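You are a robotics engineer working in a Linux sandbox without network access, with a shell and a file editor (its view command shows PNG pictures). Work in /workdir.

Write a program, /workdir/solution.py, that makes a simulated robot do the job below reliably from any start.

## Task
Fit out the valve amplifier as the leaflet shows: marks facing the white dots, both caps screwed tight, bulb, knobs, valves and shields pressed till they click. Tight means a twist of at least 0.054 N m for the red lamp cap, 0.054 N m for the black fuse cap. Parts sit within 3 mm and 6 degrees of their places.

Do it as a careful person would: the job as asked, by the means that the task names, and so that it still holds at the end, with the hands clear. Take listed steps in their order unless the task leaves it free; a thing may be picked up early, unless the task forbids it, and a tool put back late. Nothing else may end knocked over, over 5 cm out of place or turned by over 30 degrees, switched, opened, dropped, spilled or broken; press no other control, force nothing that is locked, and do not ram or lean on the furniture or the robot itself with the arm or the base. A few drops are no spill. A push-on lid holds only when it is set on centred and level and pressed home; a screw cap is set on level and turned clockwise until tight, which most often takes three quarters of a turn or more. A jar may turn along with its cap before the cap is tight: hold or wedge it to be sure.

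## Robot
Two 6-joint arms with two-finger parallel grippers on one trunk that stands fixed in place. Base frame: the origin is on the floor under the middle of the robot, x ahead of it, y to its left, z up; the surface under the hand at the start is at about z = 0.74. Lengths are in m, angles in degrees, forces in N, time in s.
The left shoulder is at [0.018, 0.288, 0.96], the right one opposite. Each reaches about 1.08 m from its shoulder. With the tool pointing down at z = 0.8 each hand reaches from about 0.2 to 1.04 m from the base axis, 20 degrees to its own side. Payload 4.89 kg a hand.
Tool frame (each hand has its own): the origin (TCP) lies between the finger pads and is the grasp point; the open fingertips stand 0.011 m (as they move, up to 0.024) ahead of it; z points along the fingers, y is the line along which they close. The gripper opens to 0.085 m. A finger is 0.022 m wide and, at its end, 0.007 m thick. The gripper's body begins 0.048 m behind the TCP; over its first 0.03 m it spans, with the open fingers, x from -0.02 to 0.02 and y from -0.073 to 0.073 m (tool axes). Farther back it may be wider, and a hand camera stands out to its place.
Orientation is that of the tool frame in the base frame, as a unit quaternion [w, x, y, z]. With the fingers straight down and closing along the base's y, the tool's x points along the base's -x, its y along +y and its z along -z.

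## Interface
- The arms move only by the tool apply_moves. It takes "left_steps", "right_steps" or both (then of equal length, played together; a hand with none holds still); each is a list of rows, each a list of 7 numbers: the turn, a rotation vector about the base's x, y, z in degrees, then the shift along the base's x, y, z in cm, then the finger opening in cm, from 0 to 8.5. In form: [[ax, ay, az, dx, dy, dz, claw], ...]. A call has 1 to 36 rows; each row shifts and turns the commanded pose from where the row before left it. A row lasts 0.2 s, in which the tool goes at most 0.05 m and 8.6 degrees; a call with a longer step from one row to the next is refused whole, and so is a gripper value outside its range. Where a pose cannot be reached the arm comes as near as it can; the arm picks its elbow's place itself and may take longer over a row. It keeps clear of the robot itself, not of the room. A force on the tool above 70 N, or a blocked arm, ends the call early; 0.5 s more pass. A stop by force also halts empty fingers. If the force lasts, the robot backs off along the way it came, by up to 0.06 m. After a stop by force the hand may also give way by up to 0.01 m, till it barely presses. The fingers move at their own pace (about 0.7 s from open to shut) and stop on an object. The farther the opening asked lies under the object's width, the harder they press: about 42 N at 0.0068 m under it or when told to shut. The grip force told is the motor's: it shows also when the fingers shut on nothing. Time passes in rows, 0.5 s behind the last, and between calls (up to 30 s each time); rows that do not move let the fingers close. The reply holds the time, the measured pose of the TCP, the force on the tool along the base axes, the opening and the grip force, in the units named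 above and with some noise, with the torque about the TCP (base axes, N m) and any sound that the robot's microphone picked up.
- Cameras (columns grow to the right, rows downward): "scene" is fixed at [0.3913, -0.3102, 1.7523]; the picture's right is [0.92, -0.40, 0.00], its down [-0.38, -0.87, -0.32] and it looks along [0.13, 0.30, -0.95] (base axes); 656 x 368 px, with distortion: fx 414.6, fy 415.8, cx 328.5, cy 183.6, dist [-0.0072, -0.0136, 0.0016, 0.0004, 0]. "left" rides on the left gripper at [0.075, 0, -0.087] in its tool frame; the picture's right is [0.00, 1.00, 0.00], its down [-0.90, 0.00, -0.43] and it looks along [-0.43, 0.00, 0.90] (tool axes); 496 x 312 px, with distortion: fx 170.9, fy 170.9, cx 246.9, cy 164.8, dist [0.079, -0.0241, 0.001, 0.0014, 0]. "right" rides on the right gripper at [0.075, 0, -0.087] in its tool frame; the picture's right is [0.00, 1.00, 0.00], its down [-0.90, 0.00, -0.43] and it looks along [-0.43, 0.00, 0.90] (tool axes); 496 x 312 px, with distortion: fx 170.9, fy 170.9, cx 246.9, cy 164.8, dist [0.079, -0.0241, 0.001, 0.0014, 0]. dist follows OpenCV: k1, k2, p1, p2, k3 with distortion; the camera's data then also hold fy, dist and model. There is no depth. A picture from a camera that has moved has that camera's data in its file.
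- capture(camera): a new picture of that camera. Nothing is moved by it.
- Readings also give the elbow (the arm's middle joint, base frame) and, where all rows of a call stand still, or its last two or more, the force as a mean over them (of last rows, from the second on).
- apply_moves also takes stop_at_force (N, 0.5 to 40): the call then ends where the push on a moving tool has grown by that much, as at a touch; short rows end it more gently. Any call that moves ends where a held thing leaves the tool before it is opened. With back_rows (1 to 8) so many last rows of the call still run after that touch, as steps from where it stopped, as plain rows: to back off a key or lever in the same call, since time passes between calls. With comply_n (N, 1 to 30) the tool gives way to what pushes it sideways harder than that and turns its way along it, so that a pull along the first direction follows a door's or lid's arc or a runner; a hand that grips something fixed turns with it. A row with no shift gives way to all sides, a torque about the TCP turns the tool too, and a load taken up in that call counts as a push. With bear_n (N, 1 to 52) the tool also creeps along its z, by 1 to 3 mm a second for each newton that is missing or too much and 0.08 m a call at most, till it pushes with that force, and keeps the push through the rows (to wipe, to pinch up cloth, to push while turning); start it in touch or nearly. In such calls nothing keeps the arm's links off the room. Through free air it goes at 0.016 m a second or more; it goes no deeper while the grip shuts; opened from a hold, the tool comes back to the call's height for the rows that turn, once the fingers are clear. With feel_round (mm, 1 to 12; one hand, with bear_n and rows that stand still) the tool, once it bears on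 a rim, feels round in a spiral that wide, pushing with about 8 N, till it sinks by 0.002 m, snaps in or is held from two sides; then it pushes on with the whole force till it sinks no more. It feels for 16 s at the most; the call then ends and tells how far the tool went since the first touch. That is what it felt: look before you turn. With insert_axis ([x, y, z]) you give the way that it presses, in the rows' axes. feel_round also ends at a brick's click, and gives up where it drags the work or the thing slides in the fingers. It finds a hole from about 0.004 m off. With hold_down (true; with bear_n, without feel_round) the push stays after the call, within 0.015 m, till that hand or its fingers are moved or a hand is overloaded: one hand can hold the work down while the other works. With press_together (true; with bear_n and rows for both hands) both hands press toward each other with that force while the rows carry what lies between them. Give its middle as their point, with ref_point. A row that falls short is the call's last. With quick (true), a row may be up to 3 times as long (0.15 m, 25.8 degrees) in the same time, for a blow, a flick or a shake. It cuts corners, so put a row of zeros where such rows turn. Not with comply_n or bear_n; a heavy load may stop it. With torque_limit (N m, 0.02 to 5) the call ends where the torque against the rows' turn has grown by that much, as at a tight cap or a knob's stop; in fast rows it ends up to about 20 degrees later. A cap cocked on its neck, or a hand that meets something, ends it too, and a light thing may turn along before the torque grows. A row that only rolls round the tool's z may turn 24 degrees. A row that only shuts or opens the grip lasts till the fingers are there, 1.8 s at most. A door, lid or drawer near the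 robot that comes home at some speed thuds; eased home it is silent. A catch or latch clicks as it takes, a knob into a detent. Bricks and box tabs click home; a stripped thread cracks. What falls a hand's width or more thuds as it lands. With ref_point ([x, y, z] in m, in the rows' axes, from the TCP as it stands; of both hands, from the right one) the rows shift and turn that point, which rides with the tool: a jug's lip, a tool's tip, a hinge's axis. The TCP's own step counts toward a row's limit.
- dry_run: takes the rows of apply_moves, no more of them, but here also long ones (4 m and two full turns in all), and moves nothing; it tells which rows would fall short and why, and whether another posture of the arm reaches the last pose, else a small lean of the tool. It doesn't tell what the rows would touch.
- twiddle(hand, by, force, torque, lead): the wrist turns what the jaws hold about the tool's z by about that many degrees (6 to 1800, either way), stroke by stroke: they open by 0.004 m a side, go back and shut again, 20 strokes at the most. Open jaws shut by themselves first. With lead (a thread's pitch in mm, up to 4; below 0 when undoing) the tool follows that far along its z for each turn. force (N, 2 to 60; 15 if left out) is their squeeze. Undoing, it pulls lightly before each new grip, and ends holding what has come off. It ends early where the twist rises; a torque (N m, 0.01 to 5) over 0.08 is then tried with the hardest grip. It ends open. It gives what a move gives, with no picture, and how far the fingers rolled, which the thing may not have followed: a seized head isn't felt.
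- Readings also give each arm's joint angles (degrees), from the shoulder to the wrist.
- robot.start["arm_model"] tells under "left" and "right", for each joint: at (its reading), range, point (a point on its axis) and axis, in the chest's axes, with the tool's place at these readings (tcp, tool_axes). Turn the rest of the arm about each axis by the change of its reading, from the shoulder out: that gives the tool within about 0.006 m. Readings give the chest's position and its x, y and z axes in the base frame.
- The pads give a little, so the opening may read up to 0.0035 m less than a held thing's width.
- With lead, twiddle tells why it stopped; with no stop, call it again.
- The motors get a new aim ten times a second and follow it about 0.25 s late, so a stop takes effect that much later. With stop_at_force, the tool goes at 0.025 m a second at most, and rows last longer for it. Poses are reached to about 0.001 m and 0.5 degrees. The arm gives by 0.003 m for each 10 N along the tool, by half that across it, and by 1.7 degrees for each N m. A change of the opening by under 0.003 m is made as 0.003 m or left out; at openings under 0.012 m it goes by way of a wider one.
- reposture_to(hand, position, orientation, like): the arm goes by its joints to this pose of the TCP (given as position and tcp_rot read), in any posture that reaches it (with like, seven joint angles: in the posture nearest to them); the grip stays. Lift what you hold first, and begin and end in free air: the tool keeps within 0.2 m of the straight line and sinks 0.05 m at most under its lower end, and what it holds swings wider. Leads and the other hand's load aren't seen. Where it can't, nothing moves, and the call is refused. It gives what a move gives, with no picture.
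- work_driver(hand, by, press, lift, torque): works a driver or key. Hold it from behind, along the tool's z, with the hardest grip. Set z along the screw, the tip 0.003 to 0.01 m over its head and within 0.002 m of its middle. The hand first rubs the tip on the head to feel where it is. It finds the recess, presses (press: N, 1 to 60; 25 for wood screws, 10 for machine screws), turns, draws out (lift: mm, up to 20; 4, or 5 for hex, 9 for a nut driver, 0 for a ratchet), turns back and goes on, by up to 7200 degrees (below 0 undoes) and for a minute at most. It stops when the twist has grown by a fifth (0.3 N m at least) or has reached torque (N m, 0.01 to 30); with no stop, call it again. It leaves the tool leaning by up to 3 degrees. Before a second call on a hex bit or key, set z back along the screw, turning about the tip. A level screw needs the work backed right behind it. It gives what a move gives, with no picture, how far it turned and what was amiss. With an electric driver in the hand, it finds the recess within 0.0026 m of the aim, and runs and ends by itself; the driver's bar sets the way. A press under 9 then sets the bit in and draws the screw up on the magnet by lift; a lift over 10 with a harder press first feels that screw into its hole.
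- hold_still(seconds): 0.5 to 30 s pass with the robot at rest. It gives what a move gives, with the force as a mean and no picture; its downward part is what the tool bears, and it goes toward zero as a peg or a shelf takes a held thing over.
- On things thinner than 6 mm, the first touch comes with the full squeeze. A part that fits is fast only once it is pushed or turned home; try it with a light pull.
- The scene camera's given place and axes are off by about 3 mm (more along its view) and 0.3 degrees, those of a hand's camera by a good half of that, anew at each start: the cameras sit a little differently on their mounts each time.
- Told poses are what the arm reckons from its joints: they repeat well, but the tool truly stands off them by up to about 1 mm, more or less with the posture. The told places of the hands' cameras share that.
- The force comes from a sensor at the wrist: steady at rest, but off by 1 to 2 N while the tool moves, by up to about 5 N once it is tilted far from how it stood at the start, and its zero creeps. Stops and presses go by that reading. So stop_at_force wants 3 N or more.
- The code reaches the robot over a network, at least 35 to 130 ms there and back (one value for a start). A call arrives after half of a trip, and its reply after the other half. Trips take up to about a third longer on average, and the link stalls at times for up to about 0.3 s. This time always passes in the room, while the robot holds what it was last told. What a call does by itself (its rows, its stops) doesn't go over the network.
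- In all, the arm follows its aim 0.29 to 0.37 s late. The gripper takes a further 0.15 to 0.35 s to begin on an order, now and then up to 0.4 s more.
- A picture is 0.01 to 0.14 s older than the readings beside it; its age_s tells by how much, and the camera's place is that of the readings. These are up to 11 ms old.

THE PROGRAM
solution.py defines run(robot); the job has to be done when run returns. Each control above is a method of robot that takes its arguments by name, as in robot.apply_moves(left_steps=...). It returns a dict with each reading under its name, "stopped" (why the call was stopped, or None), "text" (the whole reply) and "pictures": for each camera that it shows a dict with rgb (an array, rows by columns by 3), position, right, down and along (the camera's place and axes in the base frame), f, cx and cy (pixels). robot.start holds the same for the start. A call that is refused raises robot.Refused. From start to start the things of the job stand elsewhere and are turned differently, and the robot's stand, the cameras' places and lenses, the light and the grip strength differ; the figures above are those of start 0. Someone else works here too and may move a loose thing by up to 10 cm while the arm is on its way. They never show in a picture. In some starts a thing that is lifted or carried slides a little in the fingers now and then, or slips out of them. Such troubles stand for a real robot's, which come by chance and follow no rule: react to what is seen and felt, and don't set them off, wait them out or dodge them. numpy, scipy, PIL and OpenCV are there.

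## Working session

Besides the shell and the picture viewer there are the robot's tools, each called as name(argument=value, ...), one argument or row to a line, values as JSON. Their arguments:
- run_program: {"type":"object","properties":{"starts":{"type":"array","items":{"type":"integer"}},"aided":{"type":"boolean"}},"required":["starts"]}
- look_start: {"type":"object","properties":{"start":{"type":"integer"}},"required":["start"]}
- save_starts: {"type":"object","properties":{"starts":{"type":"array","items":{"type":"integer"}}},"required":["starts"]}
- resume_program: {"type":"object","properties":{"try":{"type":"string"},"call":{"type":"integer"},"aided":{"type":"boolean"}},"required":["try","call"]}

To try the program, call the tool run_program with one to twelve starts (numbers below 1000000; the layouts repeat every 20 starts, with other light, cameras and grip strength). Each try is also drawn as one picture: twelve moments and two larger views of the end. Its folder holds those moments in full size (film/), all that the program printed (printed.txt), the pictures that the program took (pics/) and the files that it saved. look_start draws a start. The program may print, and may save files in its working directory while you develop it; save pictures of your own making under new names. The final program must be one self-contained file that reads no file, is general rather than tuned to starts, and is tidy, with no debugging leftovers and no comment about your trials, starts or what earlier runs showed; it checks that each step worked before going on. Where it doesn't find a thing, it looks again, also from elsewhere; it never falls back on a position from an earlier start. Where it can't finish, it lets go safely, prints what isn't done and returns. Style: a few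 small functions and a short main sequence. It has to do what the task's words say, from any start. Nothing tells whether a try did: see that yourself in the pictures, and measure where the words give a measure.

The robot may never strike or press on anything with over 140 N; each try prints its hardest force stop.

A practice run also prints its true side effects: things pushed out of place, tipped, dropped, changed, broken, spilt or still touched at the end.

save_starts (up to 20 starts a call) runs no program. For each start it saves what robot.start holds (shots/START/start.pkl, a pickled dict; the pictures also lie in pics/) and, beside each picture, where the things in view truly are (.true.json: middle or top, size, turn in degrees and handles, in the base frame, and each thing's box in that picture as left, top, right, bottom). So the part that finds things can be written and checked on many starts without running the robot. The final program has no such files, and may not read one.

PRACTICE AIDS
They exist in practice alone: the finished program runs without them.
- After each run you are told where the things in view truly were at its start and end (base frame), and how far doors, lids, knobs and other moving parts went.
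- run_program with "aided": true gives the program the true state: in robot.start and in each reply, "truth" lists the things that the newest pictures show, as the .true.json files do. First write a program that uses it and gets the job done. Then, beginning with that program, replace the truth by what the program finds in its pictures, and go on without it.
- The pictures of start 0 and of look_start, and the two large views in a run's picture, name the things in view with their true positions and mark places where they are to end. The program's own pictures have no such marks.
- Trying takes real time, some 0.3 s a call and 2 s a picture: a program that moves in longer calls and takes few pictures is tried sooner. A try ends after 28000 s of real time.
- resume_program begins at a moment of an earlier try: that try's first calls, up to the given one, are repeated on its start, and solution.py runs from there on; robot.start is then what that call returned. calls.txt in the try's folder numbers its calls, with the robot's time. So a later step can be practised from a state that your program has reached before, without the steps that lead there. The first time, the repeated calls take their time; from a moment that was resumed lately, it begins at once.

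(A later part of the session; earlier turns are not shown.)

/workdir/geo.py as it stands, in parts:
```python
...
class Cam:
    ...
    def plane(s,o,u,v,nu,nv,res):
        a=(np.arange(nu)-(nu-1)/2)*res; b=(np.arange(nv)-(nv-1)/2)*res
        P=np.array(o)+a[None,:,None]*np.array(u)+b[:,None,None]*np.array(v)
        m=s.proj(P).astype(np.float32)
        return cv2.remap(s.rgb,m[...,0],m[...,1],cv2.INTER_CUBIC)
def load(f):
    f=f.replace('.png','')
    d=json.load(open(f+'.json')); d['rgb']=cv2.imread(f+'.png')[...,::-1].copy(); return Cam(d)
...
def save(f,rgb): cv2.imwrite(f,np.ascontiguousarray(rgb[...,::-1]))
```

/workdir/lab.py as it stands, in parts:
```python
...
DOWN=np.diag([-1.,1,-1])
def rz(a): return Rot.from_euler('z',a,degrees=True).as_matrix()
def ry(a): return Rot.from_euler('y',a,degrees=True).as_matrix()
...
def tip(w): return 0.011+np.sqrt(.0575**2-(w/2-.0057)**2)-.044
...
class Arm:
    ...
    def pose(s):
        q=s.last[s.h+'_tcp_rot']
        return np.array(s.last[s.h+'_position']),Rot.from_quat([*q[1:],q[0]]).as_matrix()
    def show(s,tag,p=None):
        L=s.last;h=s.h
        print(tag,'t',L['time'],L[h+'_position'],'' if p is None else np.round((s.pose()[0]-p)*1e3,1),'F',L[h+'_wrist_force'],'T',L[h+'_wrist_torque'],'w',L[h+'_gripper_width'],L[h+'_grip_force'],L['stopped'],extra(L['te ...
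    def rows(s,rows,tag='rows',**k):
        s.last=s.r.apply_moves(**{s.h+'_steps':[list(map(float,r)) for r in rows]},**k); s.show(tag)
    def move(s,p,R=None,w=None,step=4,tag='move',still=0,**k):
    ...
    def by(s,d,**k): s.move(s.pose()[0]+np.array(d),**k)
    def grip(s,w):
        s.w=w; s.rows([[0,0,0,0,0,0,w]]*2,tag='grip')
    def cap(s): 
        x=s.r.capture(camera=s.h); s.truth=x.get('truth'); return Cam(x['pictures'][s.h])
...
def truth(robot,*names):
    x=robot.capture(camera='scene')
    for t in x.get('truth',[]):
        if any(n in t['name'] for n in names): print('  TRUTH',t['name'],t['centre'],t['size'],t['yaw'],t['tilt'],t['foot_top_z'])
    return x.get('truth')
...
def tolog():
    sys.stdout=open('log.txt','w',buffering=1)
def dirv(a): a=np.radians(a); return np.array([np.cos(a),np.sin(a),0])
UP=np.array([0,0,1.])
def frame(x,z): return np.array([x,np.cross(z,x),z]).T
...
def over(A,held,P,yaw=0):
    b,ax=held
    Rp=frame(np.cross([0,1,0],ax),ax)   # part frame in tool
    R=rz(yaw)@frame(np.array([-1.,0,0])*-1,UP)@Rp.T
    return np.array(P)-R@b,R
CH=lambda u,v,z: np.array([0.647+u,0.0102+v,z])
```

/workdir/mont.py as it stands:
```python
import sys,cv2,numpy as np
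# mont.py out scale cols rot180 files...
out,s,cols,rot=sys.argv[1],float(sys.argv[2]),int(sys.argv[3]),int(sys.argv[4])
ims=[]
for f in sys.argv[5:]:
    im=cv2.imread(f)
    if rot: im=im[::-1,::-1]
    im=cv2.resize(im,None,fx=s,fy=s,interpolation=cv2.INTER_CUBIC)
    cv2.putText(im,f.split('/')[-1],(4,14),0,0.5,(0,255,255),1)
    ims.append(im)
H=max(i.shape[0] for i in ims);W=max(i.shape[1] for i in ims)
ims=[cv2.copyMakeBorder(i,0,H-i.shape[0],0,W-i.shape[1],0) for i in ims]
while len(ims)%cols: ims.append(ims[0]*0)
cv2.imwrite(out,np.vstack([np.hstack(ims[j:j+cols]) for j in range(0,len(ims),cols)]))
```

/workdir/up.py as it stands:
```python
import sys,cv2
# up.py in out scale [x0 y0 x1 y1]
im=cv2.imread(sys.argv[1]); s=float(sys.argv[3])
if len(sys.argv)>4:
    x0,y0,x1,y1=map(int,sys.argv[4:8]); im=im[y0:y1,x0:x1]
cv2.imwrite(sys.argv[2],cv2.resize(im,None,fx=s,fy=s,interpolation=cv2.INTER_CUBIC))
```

```bash
cd /workdir; cat > lg.sh <<'E'
#!/bin/bash
grep -v -E "^move.* None $" $1/log.txt | sed -e 's/; the commanded pose now lies on the row.s line, as far along as the tool got//g; s/the force on the tool changed by as much as was asked/FSTOP/g' | cut -c1-${2:-260}
E
chmod +x lg.sh; sed -i "s/,L\['stopped'\],extra(L\['text'\]))/,extra(L['text']) or None,'')/" lab.py; ./lg.sh runs/006_start0;  P=runs/006_start0/pics; G=($(ls $P/*left.png)); echo ${#G[@]}; python3 mont.py v/a.png 1 4 0 ${G[@]:1:28}
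```

```text
FUSE
grip t 9.9 [0.5476, -0.241, 0.7885]  F [0.2, 0.6, 0.3] T [-0.1, 0.01, 0.04] w 0.0062 40.9 None 
fuse in t 18.2 [0.5914, -0.1182, 0.8341] [ 0.4 -0.4 -0.2] F [-0.3, -0.2, 2.0] T [-0.01, -0.03, 0.01] w 0.0062 40.4 None 
grip t 19.7 [0.5913, -0.1181, 0.8337]  F [0.2, -0.5, 0.5] T [0.04, 0.01, 0.0] w 0.0199 0.1 None 
  TRUTH mains fuse [0.59, -0.118, 0.806] [0.006, 0.006, 0.032] -93.0 0 [0.79, 0.822]
BULB
grip t 28.5 [0.5699, -0.1789, 0.7683]  F [0.1, -0.7, 0.5] T [0.1, -0.05, 0.01] w 0.0039 0.1 None 
[[-0.417   0.      0.9089]
 [-0.0013  1.     -0.0006]
 [-0.9089 -0.0014 -0.417 ]]
bulb in t 36.4 [0.568, -0.0754, 0.8221] [ 0.3 -0.6 15. ] F [0.8, 1.6, -0.2] T [-0.13, 0.02, -0.22] w 0.0039 0.1 stopped in row 6 (left hand): FSTOP stopped in row 6 (left hand): FSTOP
depth [-0.3008  0.6294  0.0479]
grip t 37.9 [0.568, -0.0753, 0.822]  F [0.6, 1.8, -0.8] T [-0.12, 0.02, -0.21] w 0.0199 0.2 None 
  TRUTH pilot bulb [0.51, -0.15, 0.745] [0.011, 0.011, 0.027] -42.0 87 [0.738, 0.752]
touch t 48.5 [0.5905, -0.0751, 0.8259] [-0.5 -0.3  1.6] F [0.1, -0.2, 0.8] T [0.02, -0.03, 0.02] w 0.0 31.7 stopped in row 26 (left hand): FSTOP stopped in row 26 (left hand): FSTOP
bear6 t 50.1 [0.5905, -0.0751, 0.8258]  F [-0.9, 0.2, 5.4] T [0.09, -0.01, 0.04] w 0.0 31.9 None 
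bear10 t 51.8 [0.5905, -0.0751, 0.8258]  F [-1.7, 1.0, 9.2] T [0.09, 0.05, 0.03] w 0.0 31.8 None 
bear15 t 53.4 [0.5905, -0.0751, 0.8258]  F [-3.3, 2.1, 15.7] T [0.15, 0.08, 0.03] w 0.0 31.9 None 
bear20 t 55.1 [0.5905, -0.0751, 0.8258]  F [-4.2, 3.0, 19.8] T [0.15, 0.11, 0.02] w 0.0 31.6 None 
bear25 t 56.7 [0.5905, -0.0751, 0.8258]  F [-5.5, 4.2, 25.9] T [0.17, 0.19, 0.03] w 0.0 32.0 None 
bear30 t 58.4 [0.5905, -0.0751, 0.8258]  F [-6.6, 4.9, 30.5] T [0.19, 0.2, 0.03] w 0.0 31.6 None 
  TRUTH pilot bulb [0.51, -0.15, 0.745] [0.011, 0.011, 0.027] -42.0 87 [0.738, 0.752]
FUSECAP
move t 62.3 [0.7059, -0.2035, 0.9406] [-36.1  24.5  40.6] F [0.2, -0.4, 0.0] T [0.03, -0.01, 0.02] w 0.0402 0.1 None left hand out of reach, approached as far as the arm can: row 1 (row 1: joint 3 at its end (1 is at the shoulder); short by 0.025 m and 0.0 deg
move t 63.4 [0.7182, -0.2117, 0.883] [-23.8  16.3  83. ] F [0.5, -0.3, -0.1] T [0.02, 0.05, 0.01] w 0.0402 0.0 None left hand out of reach, approached as far as the arm can: row 2 (row 2: joint 3 at its end (1 is at the shoulder); short by 0.013 m and 0.0 degr
move t 64.3 [0.7185, -0.2118, 0.8826] [-23.5  16.2 -17.4] F [0.6, -0.4, -0.3] T [0.03, 0.07, 0.01] w 0.0402 0.1 None left hand out of reach, approached as far as the arm can: row 1 (row 1: joint 3 at its end (1 is at the shoulder); short by 0.033 m and 1.0 deg
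move t 65.3 [0.7201, -0.2118, 0.8841] [-21.9  16.2 -15.9] F [0.6, 0.1, -0.1] T [-0.05, 0.06, 0.01] w 0.0402 0.1 None left hand out of reach, approached as far as the arm can: row 2 (row 2: joint 3 at its end (1 is at the shoulder); short by 0.004 m and 4.0 deg
move t 66.7 [0.7247, -0.2145, 0.8632] [-17.3  13.5  63.2] F [0.3, -0.2, 0.1] T [0.0, 0.03, 0.01] w 0.0402 0.0 None left hand out of reach, approached as far as the arm can: row 3 (row 3: joint 3 at its end (1 is at the shoulder); short by 0.005 m and 4.0 degre
move t 67.8 [0.7248, -0.2146, 0.8674] [-17.2  13.4 -32.6] F [0.0, -0.4, 0.2] T [0.06, 0.01, 0.0] w 0.0402 0.0 None left hand out of reach, approached as far as the arm can: row 2 (row 2: joint 3 at its end (1 is at the shoulder); short by 0.007 m and 7.0 degre
move t 69.0 [0.7252, -0.2145, 0.8702] [-16.8  13.5 -29.8] F [0.3, -0.4, -0.1] T [0.01, 0.02, -0.01] w 0.0402 0.0 None left hand out of reach, approached as far as the arm can: row 3 (row 3: joint 3 at its end (1 is at the shoulder); short by 0.004 m and 8.0 de
move t 70.7 [0.7277, -0.2171, 0.8516] [-14.3  10.9  51.6] F [0.6, -0.5, 0.6] T [0.04, 0.08, 0.03] w 0.0402 0.1 None left hand out of reach, approached as far as the arm can: row 5 (row 5: joint 3 at its end (1 is at the shoulder); short by 0.006 m and 8.0 degr
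move t 71.8 [0.7273, -0.2169, 0.8559] [-14.7  11.1 -44.1] F [0.7, 0.5, -0.4] T [-0.1, 0.08, -0.01] w 0.0402 0.0 None left hand out of reach, approached as far as the arm can: row 2 (row 2: joint 3 at its end (1 is at the shoulder); short by 0.006 m and 8.0 deg
KNOB
grip t 80.0 [0.4467, -0.078, 0.7688]  F [0.3, 0.1, 0.2] T [-0.06, 0.02, 0.03] w 0.0183 41.3 None 
knob touch t 86.4 [0.5906, -0.0321, 0.8347] [-0.4 -0.3 20.9] F [-0.4, -0.4, 0.2] T [0.06, 0.03, 0.01] w 0.0183 41.5 stopped in row 6 (left hand): FSTOP stopped in row 6 (left hand): FSTOP
bear6 t 88.1 [0.5905, -0.0323, 0.8259]  F [-1.2, 1.4, 7.4] T [0.01, 0.14, 0.03] w 0.0183 41.6 None 
bear10 t 89.7 [0.5905, -0.0323, 0.8258]  F [-2.4, 1.9, 11.6] T [0.07, 0.18, 0.03] w 0.0183 41.9 None 
bear15 t 91.4 [0.5905, -0.0323, 0.8257]  F [-2.9, 2.4, 13.5] T [0.06, 0.2, 0.03] w 0.0183 41.9 None 
bear20 t 93.0 [0.5904, -0.0321, 0.8248]  F [-6.9, 5.7, 20.2] T [-0.02, 0.28, 0.0] w 0.0183 41.4 None heard: snap
bear25 t 94.7 [0.5905, -0.032, 0.8248]  F [-7.9, 6.5, 24.2] T [0.01, 0.3, -0.01] w 0.0183 41.7 None 
bear30 t 96.3 [0.5905, -0.032, 0.8247]  F [-6.8, 5.7, 28.1] T [0.04, 0.26, 0.04] w 0.0183 41.9 None 
grip t 98.6 [0.5905, -0.0319, 0.8247]  F [0.7, 0.4, 0.5] T [-0.08, 0.08, 0.02] w 0.03 0.1 None 
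  TRUTH cream amplifier knob [0.59, -0.032, 0.802] [0.026, 0.026, 0.018] -88.0 0 [0.793, 0.811]
  TRUTH cream amplifier knob [0.502, -0.129, 0.749] [0.026, 0.026, 0.018] -63.0 0 [0.74, 0.758]
SMALL
grip t 108.8 [0.7984, 0.2105, 0.7679]  F [0.1, -0.4, 0.8] T [0.02, -0.02, -0.01] w 0.0211 31.9 None 
small in t 116.2 [0.6297, 0.1343, 0.8344] [ 0.1 -0.2 15.6] F [1.7, 0.8, 0.0] T [-0.08, -0.1, -0.14] w 0.0207 32.4 stopped in row 5 (left hand): FSTOP stopped in row 5 (left hand): FSTOP
depth [-0.0991  0.2233 -0.5717]
grip t 117.5 [0.6297, 0.1343, 0.8346]  F [0.9, 1.1, -1.1] T [-0.07, -0.02, -0.16] w 0.0304 0.0 None 
  TRUTH small valve [0.788, 0.139, 0.75] [0.021, 0.021, 0.053] -149.0 90 [0.74, 0.761]
  TRUTH small valve [0.708, 0.316, 0.75] [0.021, 0.021, 0.053] 100.0 90 [0.74, 0.761]
  TRUTH small valve [0.645, 0.135, 0.825] [0.021, 0.021, 0.053] 179.0 2 [0.798, 0.852]
touch t 125.2 [0.6478, 0.1334, 0.8755] [ 0.8 -0.8 21.2] F [0.4, -0.3, 1.7] T [0.01, 0.04, 0.01] w 0.0 33.7 stopped in row 7 (left hand): FSTOP stopped in row 7 (left hand): FSTOP
bear6 t 126.8 [0.6478, 0.1333, 0.8745]  F [0.3, -0.3, 4.2] T [-0.02, 0.01, 0.02] w 0.0 33.8 None 
bear10 t 128.5 [0.6477, 0.133, 0.8738]  F [0.4, -0.6, 9.9] T [-0.05, 0.06, 0.02] w 0.0 31.9 None 
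bear15 t 130.1 [0.6485, 0.1334, 0.8719]  F [-0.1, -0.9, 14.4] T [0.03, 0.16, 0.04] w 0.0 31.6 None 
bear20 t 131.8 [0.6483, 0.1328, 0.8688]  F [-2.2, -2.1, 19.5] T [-0.12, 0.18, 0.04] w 0.0 31.9 None heard: snap
bear25 t 133.4 [0.6484, 0.1328, 0.8688]  F [-2.8, -1.9, 24.1] T [-0.05, 0.27, 0.03] w 0.0 31.7 None 
bear30 t 135.1 [0.6484, 0.1327, 0.8687]  F [-3.0, -2.1, 29.9] T [-0.02, 0.17, 0.04] w 0.0 32.5 None 
  TRUTH small valve [0.788, 0.139, 0.75] [0.021, 0.021, 0.053] -149.0 90 [0.74, 0.761]
  TRUTH small valve [0.708, 0.316, 0.75] [0.021, 0.021, 0.053] 100.0 90 [0.74, 0.761]
  TRUTH small valve [0.646, 0.134, 0.818] [0.021, 0.021, 0.053] 178.0 0 [0.791, 0.844]
SHIELD
grip t 145.8 [0.6827, -0.1874, 0.765]  F [0.4, 0.0, 0.2] T [-0.03, 0.05, 0.01] w 0.0285 32.4 None 
move t 155.9 [0.6365, 0.1348, 0.9384] [ 0.   0.5 56. ] F [0.8, 2.1, -2.0] T [-0.02, -0.14, -0.31] w 0.0285 32.5 stopped in row 2 (left hand): the arm was blocked (forearm on something outside); the commanded pose is now the measured one the left forearm leant 
shield in t 162.6 [0.6357, 0.1369, 0.9411] [-0.8  2.6 91.7] F [1.0, 1.4, -1.9] T [-0.01, -0.16, -0.2] w 0.0285 32.9 stopped in row 9 (left hand): the arm was blocked (forearm on something outside); the commanded pose is now the measured one the left forearm le
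depth [  0.799   -2.6396 -61.747 ]
grip t 164.2 [0.6358, 0.137, 0.941]  F [1.1, 1.4, -1.8] T [-0.01, -0.15, -0.21] w 0.0406 0.1 None hardest press of base, trunk or arm so far: 79 N | stops so far: 3
move t 165.3 [0.5963, 0.137, 0.9516] [0.5 0.  0.6] F [1.5, 1.2, -2.3] T [-0.02, -0.21, -0.17] w 0.0406 0.0 None hardest press of base, trunk or arm so far: 79 N | stops so far: 3
  TRUTH valve shield [0.475, -0.303, 0.755] [0.029, 0.029, 0.059] 75.0 90 [0.74, 0.769]
  TRUTH valve shield [0.646, 0.134, 0.821] [0.029, 0.029, 0.059] 177.0 0 [0.791, 0.85]
  TRUTH valve shield [0.617, -0.321, 0.755] [0.029, 0.029, 0.059] 116.0 90 [0.74, 0.769]
move t 166.6 [0.5957, 0.1373, 1.0314] [-0.6  0.3 -0.2] F [1.3, 1.3, -2.1] T [-0.02, -0.18, -0.19] w 0.0406 0.0 None hardest press of base, trunk or arm so far: 79 N | stops so far: 3
move t 169.6 [0.6472, 0.1332, 0.9344] [ 0.2 -1.   0.1] F [0.2, -0.3, 1.0] T [0.0, 0.02, 0.01] w 0.0 31.0 None hardest press of base, trunk or arm so far: 79 N | stops so far: 3
move t 170.8 [0.6472, 0.1348, 0.8885] [ 0.2  0.6 -0.8] F [0.2, -0.6, 0.6] T [0.05, 0.0, 0.02] w 0.0 31.2 None hardest press of base, trunk or arm so far: 79 N | stops so far: 3
touch t 174.9 [0.6473, 0.1343, 0.8749] [ 0.3  0.1 10.6] F [-0.6, 0.0, 0.9] T [-0.01, -0.09, 0.02] w 0.0 32.3 stopped in row 18 (left hand): FSTOP hardest press of base, trunk or arm so far: 79 N | stops so far: 3 | stopped in row 18 (left hand): FSTOP
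bear6 t 176.6 [0.6477, 0.134, 0.8747]  F [-1.4, 0.3, 6.8] T [-0.01, -0.02, 0.03] w 0.0 31.8 None hardest press of base, trunk or arm so far: 79 N | stops so far: 3
bear10 t 178.2 [0.6474, 0.134, 0.8747]  F [-0.6, 0.1, 8.7] T [-0.01, 0.02, 0.03] w 0.0 31.9 None hardest press of base, trunk or arm so far: 79 N | stops so far: 3
bear15 t 179.9 [0.6479, 0.1335, 0.8746]  F [-1.9, 0.2, 15.1] T [0.0, 0.14, 0.04] w 0.0 31.7 None hardest press of base, trunk or arm so far: 79 N | stops so far: 3
bear20 t 181.5 [0.6473, 0.1337, 0.8735]  F [-4.3, 2.0, 19.7] T [-0.05, 0.14, 0.01] w 0.0 31.7 None heard: snap | hardest press of base, trunk or arm so far: 79 N | stops so far: 3
bear25 t 183.2 [0.6474, 0.1336, 0.8735]  F [-5.4, 2.4, 24.1] T [-0.01, 0.2, 0.01] w 0.0 31.8 None hardest press of base, trunk or arm so far: 79 N | stops so far: 3
bear30 t 184.8 [0.6475, 0.1335, 0.8734]  F [-6.8, 2.9, 30.3] T [0.04, 0.21, 0.01] w 0.0 32.0 None hardest press of base, trunk or arm so far: 79 N | stops so far: 3
move t 185.9 [0.6474, 0.1343, 0.91] [ -0.1   0.8 -13.4] F [0.2, -0.3, 0.2] T [0.02, 0.01, -0.01] w 0.0 30.9 None hardest press of base, trunk or arm so far: 79 N | stops so far: 3
  TRUTH valve shield [0.475, -0.303, 0.755] [0.029, 0.029, 0.059] 75.0 90 [0.74, 0.769]
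  TRUTH valve shield [0.646, 0.134, 0.82] [0.029, 0.029, 0.059] 177.0 0 [0.79, 0.849]
  TRUTH valve shield [0.617, -0.321, 0.755] [0.029, 0.029, 0.059] 116.0 90 [0.74, 0.769]
26
```

View /workdir/v/a.png

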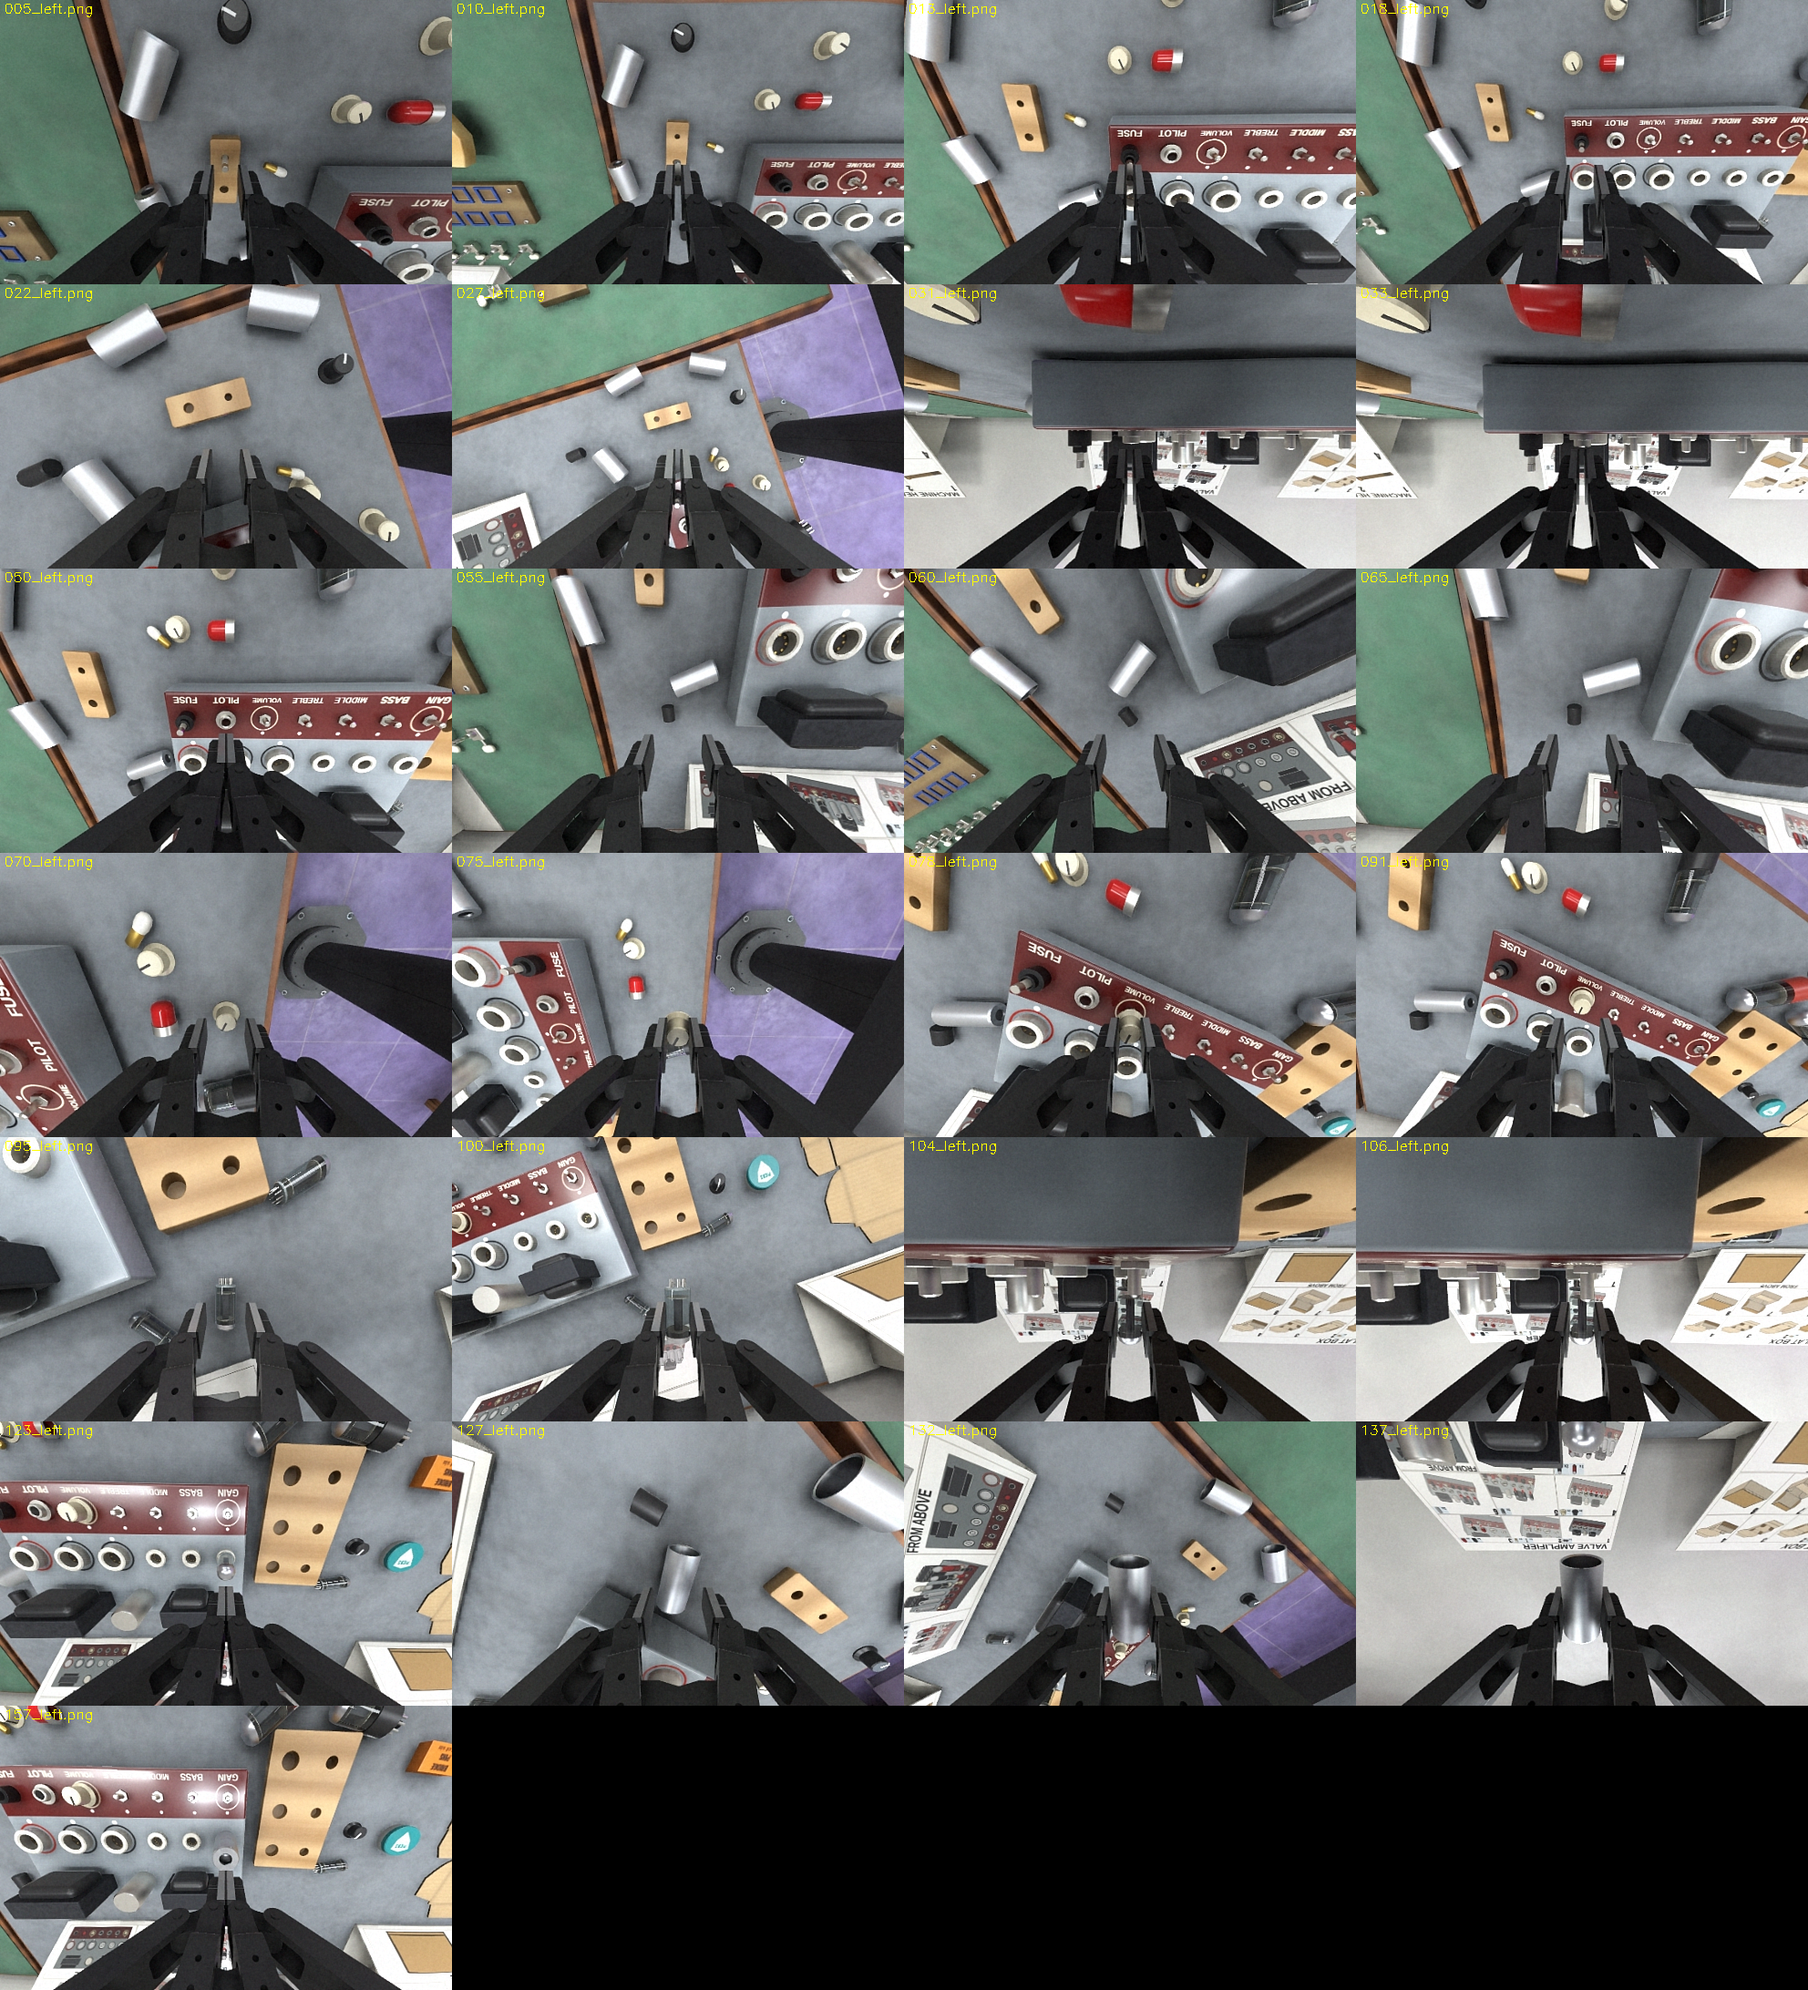

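```bash
cd /workdir
cat > t4.py <<'E'
from geo import *
import json
L=[]
allp=[]
for i in range(20):
    c=load(f'shots/{i}/pics/000_scene')
    im=c.plane([0.7,0.05,0.74],[0,-1,0],[-1,0,0],450,270,0.003)
    for k in np.arange(-0.6,0.71,0.1): im[::6,min(449,int(225-(k-0.05)/0.003))]=(0,255,0) if abs(k)>0.01 else (255,0,0)
    for k in np.arange(0.3,1.1,0.1): im[min(269,int(135-(k-0.7)/0.003)),::6]=(0,255,0) if abs(k-0.6)>0.01 else (255,0,0)
    cv2.putText(im,str(i),(3,15),0,0.6,(255,255,0),2)
    L.append(im)
    T=json.load(open(f'shots/{i}/pics/000_scene.true.json'))['things']
    P=np.array([t['centre'] for t in T]); print(i,len(T),P.min(0),P.max(0),sorted(set((t['name'][:5],t['tilt']) for t in T if t['tilt'] not in (0,90) or t['name'][:3] in('red','mai') or 'cap' in t['name'])))
save('v/a.png',np.vstack([np.hstack(L[j:j+4]) for j in range(0,20,4)]))
E
python3 t4.py
```

```text
0 16 [ 0.437 -0.321  0.745] [0.789 0.338 0.761] [('mains', 0), ('pilot', 87), ('power', 92)]
1 16 [ 0.379 -0.338  0.745] [0.761 0.234 0.761] [('mains', 0), ('pilot', 87), ('power', 92)]
2 16 [ 0.381 -0.348  0.745] [0.731 0.267 0.761] [('mains', 0), ('pilot', 87), ('power', 92)]
3 16 [ 0.445 -0.33   0.745] [0.798 0.293 0.778] [('pilot', 87), ('power', 92), ('red l', 94)]
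4 16 [ 0.472 -0.335  0.745] [0.849 0.349 0.761] [('mains', 0), ('pilot', 87), ('power', 92)]
5 16 [ 0.377 -0.381  0.745] [0.748 0.205 0.761] [('mains', 0), ('pilot', 87), ('power', 92)]
6 16 [ 0.409 -0.223  0.745] [0.791 0.397 0.761] [('mains', 0), ('pilot', 87), ('power', 92)]
7 16 [ 0.369 -0.185  0.745] [0.863 0.42  0.756] [('pilot', 87), ('power', 92), ('red l', 94)]
8 16 [ 0.439 -0.178  0.745] [0.776 0.466 0.761] [('mains', 0), ('pilot', 87), ('power', 92)]
9 16 [ 0.399 -0.31   0.745] [0.75  0.307 0.761] [('mains', 0), ('pilot', 87), ('power', 92)]
10 16 [ 0.474 -0.391  0.745] [0.845 0.247 0.761] [('mains', 0), ('pilot', 87), ('power', 92)]
11 16 [ 0.442 -0.3    0.745] [0.819 0.356 0.757] [('pilot', 87), ('power', 92), ('red l', 94)]
12 16 [ 0.375 -0.238  0.745] [0.771 0.465 0.761] [('mains', 0), ('pilot', 87), ('power', 92)]
13 16 [ 0.474 -0.24   0.745] [0.926 0.407 0.756] [('pilot', 87), ('power', 92), ('red l', 94)]
14 16 [ 0.434 -0.308  0.745] [0.796 0.34  0.761] [('mains', 0), ('pilot', 87), ('power', 92)]
15 16 [ 0.408 -0.196  0.745] [0.821 0.455 0.761] [('mains', 0), ('pilot', 87), ('power', 92)]
16 16 [ 0.384 -0.391  0.745] [0.746 0.231 0.761] [('mains', 0), ('pilot', 87), ('power', 92)]
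17 16 [ 0.376 -0.221  0.745] [0.747 0.403 0.761] [('mains', 0), ('pilot', 87), ('power', 92), ('red l', 94)]
18 16 [ 0.394 -0.191  0.745] [0.795 0.437 0.761] [('mains', 0), ('pilot', 87), ('power', 92)]
19 16 [ 0.437 -0.334  0.745] [0.791 0.292 0.761] [('mains', 0), ('pilot', 87), ('power', 92)]
```

View /workdir/v/a.png

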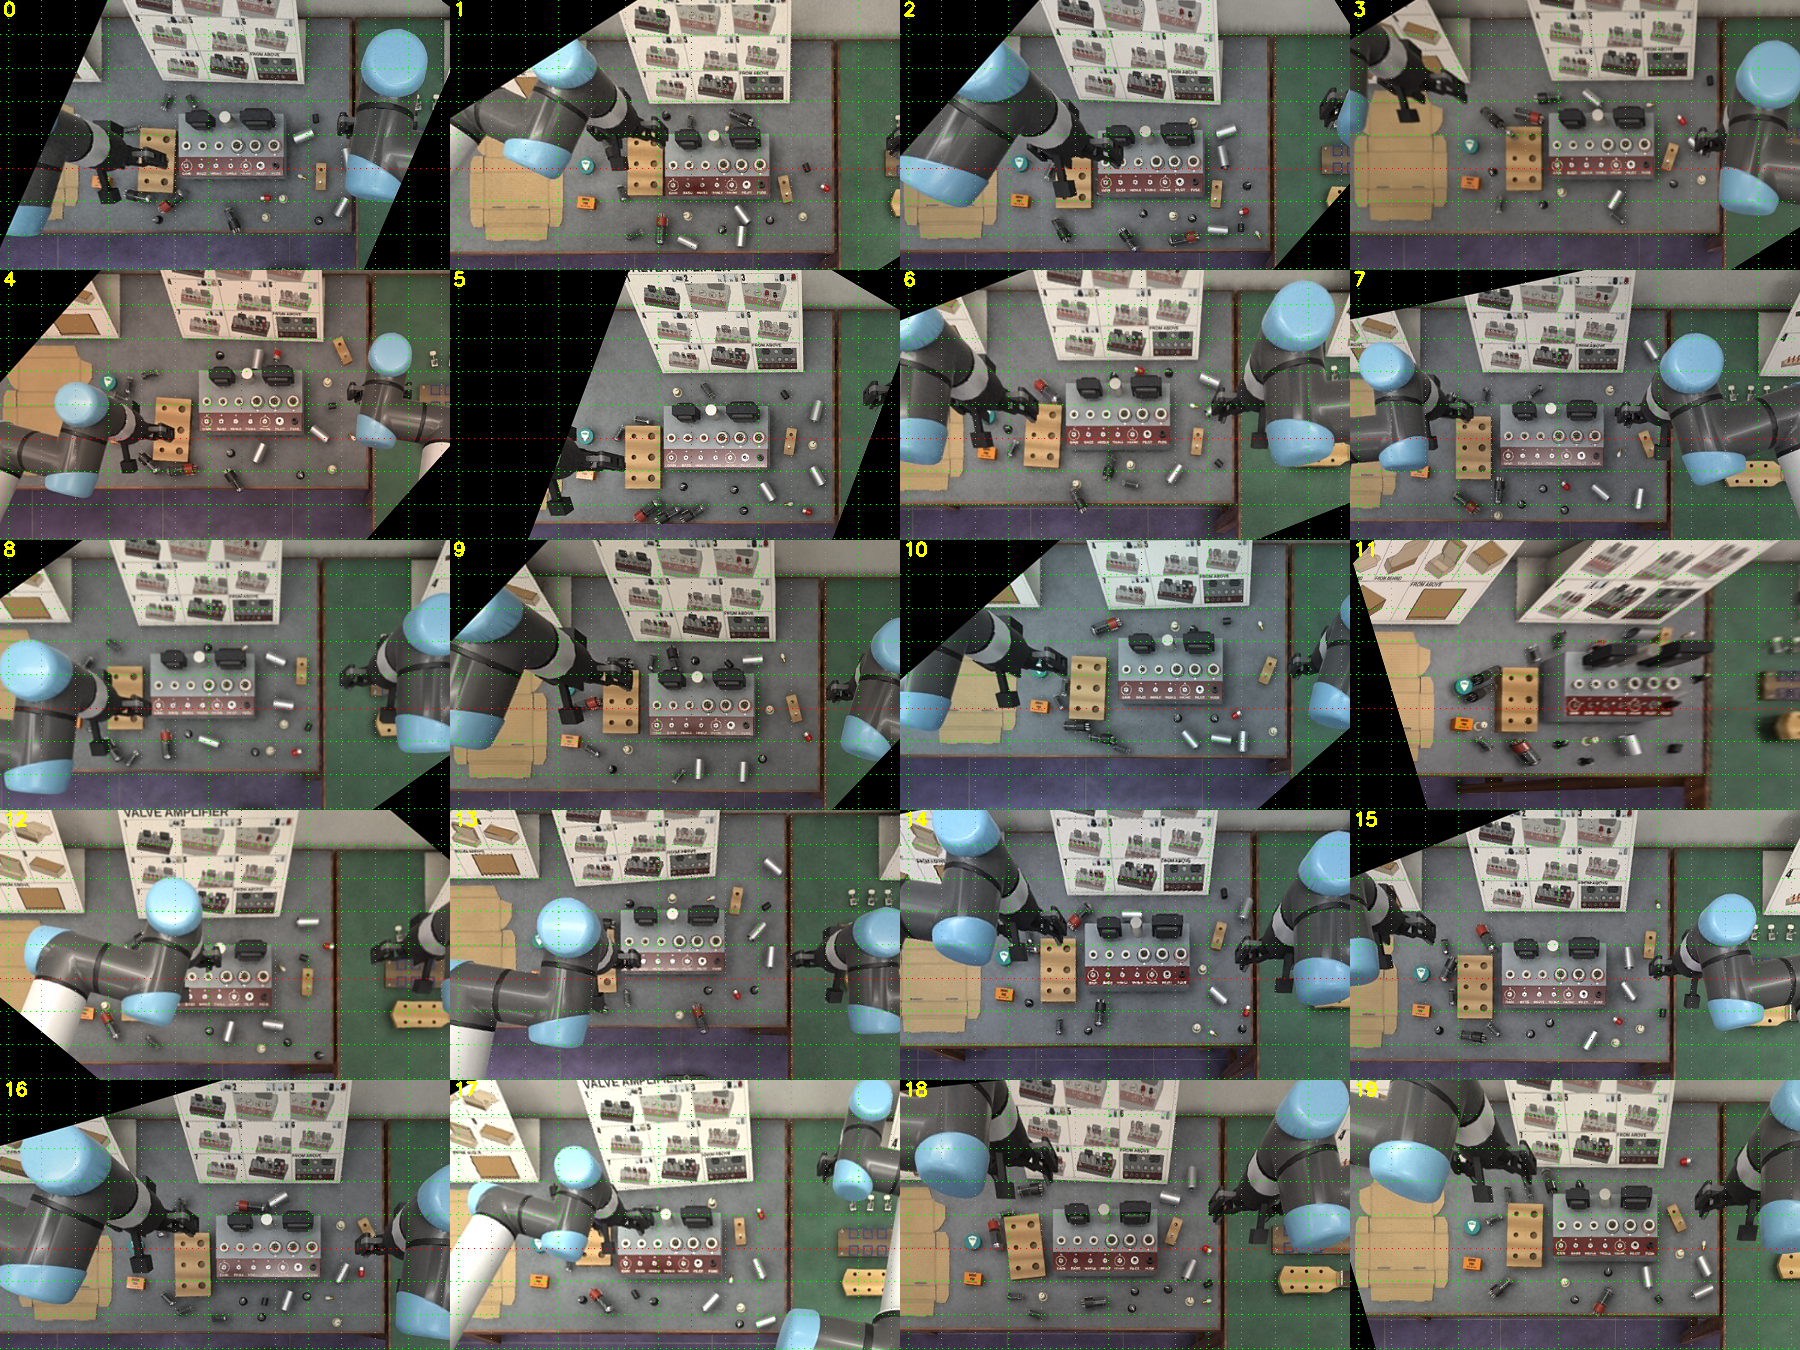

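```bash
cd /workdir; grep blocked runs/006_start0/log.txt | cut -c100-900; cat runs/006_start0/printed.txt | tail -3; ls runs/006_start0/film; python3 -c "
import json
for i in range(20):
  for t in json.load(open(f'shots/{i}/pics/000_scene.true.json'))['things']:
    if t['centre'][2]>0.7575 and 'fuse' not in t['name'] or 'cap' in t['name']: print(i,t)
"; python3 up.py runs/006_start0/film/09*.png v/a1.png 1.5;  python3 up.py shots/3/pics/000_left.png v/a2.png 2; python3 mont.py v/a.png 1 2 0 v/a1.png v/a2.png
```

```text
 0.0285 32.5 stopped in row 2 (left hand): the arm was blocked (forearm on something outside); the commanded pose is now the measured one the left forearm leant on something, up to 57 N | hardest press of base, trunk or arm so far: 41 N | stops so far: 1 | stopped in row 2 (left hand): the arm was blocked (forearm on something outside); the commanded pose is now the measured one
2] w 0.0285 32.9 stopped in row 9 (left hand): the arm was blocked (forearm on something outside); the commanded pose is now the measured one the left forearm leant on something, up to 79 N | hardest press of base, trunk or arm so far: 79 N | stops so far: 3 | stopped in row 9 (left hand): the arm was blocked (forearm on something outside); the commanded pose is now the measured one
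00_0s.png
01_18s.png
02_34s.png
03_48s.png
04_65s.png
05_81s.png
06_99s.png
07_113s.png
08_132s.png
09_154s.png
10_175s.png
11_186s.png
3 {'name': 'small valve', 'centre': [0.682, 0.221, 0.778], 'size': [0.021, 0.021, 0.053], 'yaw': -90.0, 'tilt': 0, 'foot_top_z': [0.752, 0.804], 'box': [263, 116, 272, 129]}
3 {'name': 'red lamp cap', 'centre': [0.733, -0.271, 0.75], 'size': [0.022, 0.021, 0.029], 'yaw': -50.0, 'tilt': 94, 'foot_top_z': [0.739, 0.762], 'box': [415, 189, 424, 199]}
7 {'name': 'red lamp cap', 'centre': [0.458, 0.071, 0.75], 'size': [0.022, 0.021, 0.029], 'yaw': -46.0, 'tilt': 94, 'foot_top_z': [0.739, 0.762], 'box': [319, 199, 330, 212]}
11 {'name': 'red lamp cap', 'centre': [0.784, 0.007, 0.75], 'size': [0.022, 0.021, 0.029], 'yaw': 48.0, 'tilt': 94, 'foot_top_z': [0.739, 0.762], 'box': [281, 185, 289, 195]}
13 {'name': 'red lamp cap', 'centre': [0.548, -0.131, 0.75], 'size': [0.022, 0.021, 0.029], 'yaw': -62.0, 'tilt': 94, 'foot_top_z': [0.739, 0.762], 'box': [370, 191, 380, 201]}
17 {'name': 'red lamp cap', 'centre': [0.701, -0.205, 0.75], 'size': [0.022, 0.021, 0.029], 'yaw': -66.0, 'tilt': 94, 'foot_top_z': [0.739, 0.762], 'box': [421, 180, 429, 190]}
```

View /workdir/v/a.png

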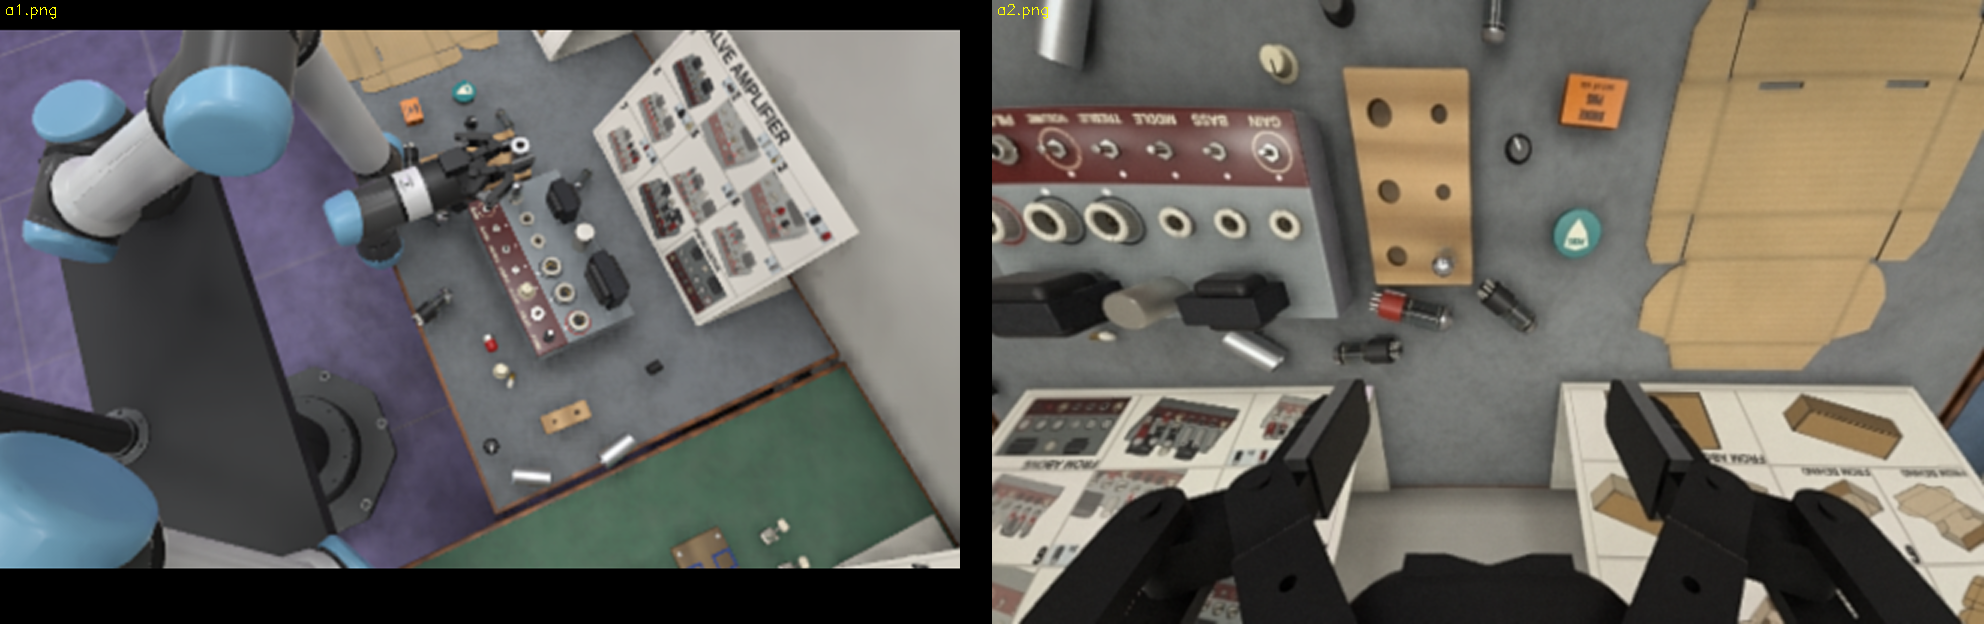

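```bash
cd /workdir
cat >> lab.py <<'E'
def pick2(A,base,a,rad,sg,th,wo=1.2,sq=0.7,pitch=0):
    ax=dirv(a); t=np.radians(th)
    R=frame(-np.cos(t)*ax+np.sin(t)*UP,-np.cos(t)*UP-np.sin(t)*ax)
    c=np.array(base)+ax*sg; c[2]=0.7415
    p=c-R@np.array([-0.011 if th>0 else 0,0,tip(2*rad)])
    A.move(p+[0,0,0.17],R,w=rad*200+wo)
    A.move(p+[0,0,0.03],R); A.cap()
    A.move(p+[0,0,0.004],R,step=0.5,stop_at_force=8)
    A.move(p-[0,0,0.004],R,step=0.1,stop_at_force=4,tag='table')
    A.by([0,0,0.001])
    A.grip(max(0,rad*200-sq))
    p,R=A.pose()
    b=R.T@(np.array(base)-p); b[1]=0
    A.move(p+[0,0,0.15],R); A.cap()
    return b,R.T@(ax*np.cos(np.radians(pitch))+UP*np.sin(np.radians(pitch)))
def press(A,P,z,fs=(10,15,20,25,30)):
    A.move([*P[:2],z+0.05+0.0243],DOWN,w=0)
    A.move([*P[:2],z+0.005+0.0243],DOWN)
    A.move([*P[:2],z-0.02+0.0243],DOWN,step=0.1,stop_at_force=4,tag='touch')
    for f in fs:
        A.rows([[0]*6+[0]]*5,tag='bear%d'%f,bear_n=f)
    A.by([0,0,0.06])
E
cat > solution.py <<'E'
import sys; sys.path.insert(0,'/workdir')
from lab import *
def run(robot):
    tolog()
    L=Arm(robot,'left'); A=Arm(robot,'right')
    L.move([0.35,0.65,1.05],DOWN)
    print('POWER')
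    held=pick2(A,np.array([0.44,0.018,0.7572])-dirv(14)*0.0405,14,0.0142,0.066,35,pitch=-2)
    p,R=over(A,held,CH(0,-.020,0.8025),yaw=90); print(R)
    A.move(p+[-0.1,0,0.1],DOWN@ry(0)@np.eye(3)); A.move(p+[0,0,0.06],R); A.move(p+[0,0,0.003],R); A.cap()
    A.move(p-[0,0,0.015],R,step=0.1,stop_at_force=4,tag='in'); print('depth',(p-A.pose()[0])*1e3)
    A.move(p-[0,0,0.015],R,step=0.1,stop_at_force=8,tag='in'); print('depth',(p-A.pose()[0])*1e3)
    A.cap(); A.grip(4); A.by([0,-0.03,0.03]); truth(robot,'power'); A.by([0,0,0.05])
    A.move(CH(0,-.02,0.93),DOWN); A.cap()
    print('twist it')
    A.move(CH(0,-.02,0.878),DOWN); A.grip(2.0); A.by([0,0,0.02]); A.move(A.pose()[0],rz(30)@DOWN)
    A.move(A.pose()[0]-[0,0,0.035],step=0.1,stop_at_force=4,tag='in30')
    A.rows([[0]*6+[2.0]]*5,tag='bear12',bear_n=12)
    for i in range(8): A.rows([[0,0,-2,0,0,0,2.0]]*2,tag='turn',bear_n=12); truth(robot,'xx')
    truth(robot,'power')
    for f in (15,20,25,30,35): A.rows([[0]*6+[2.0]]*5,tag='bear%d'%f,bear_n=f)
    A.grip(4); A.by([0,0,0.08]); A.cap(); truth(robot,'power')
    print('BULB')
    T=[t for t in truth(robot,'bulb') if 'bulb' in t['name']][0]
    A.move([0.55,-0.2,0.95],DOWN)
    c=np.array(T['centre']); A.move(c+[0,0,0.1],DOWN)
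    T=[t for t in truth(robot,'bulb') if 'bulb' in t['name']][0]; A.cap()
    A.move([0.74,-0.228,0.95],DOWN)
    for a in (0,90,-90):
        A.move([0.742,-0.228,0.90],rz(a)@DOWN);A.move([0.742,-0.228,0.81],rz(a)@DOWN); A.cap();A.move([0.742,-0.228,0.90],rz(a)@DOWN)
    A.move([0.5,-0.4,1.0],DOWN)
    print('FOREARM')
    L.move([0.66,0.55,1.05],ry(-90)@DOWN)
    for z in np.arange(0.98,0.86,-0.01):
        L.move([0.66,0.55,z],ry(-90)@DOWN,tag='fore'); print(L.last['left_joint angles'])
        if L.last['stopped']: break
    L.by([0,0,0.1])
E
```

```text
(no output)
```

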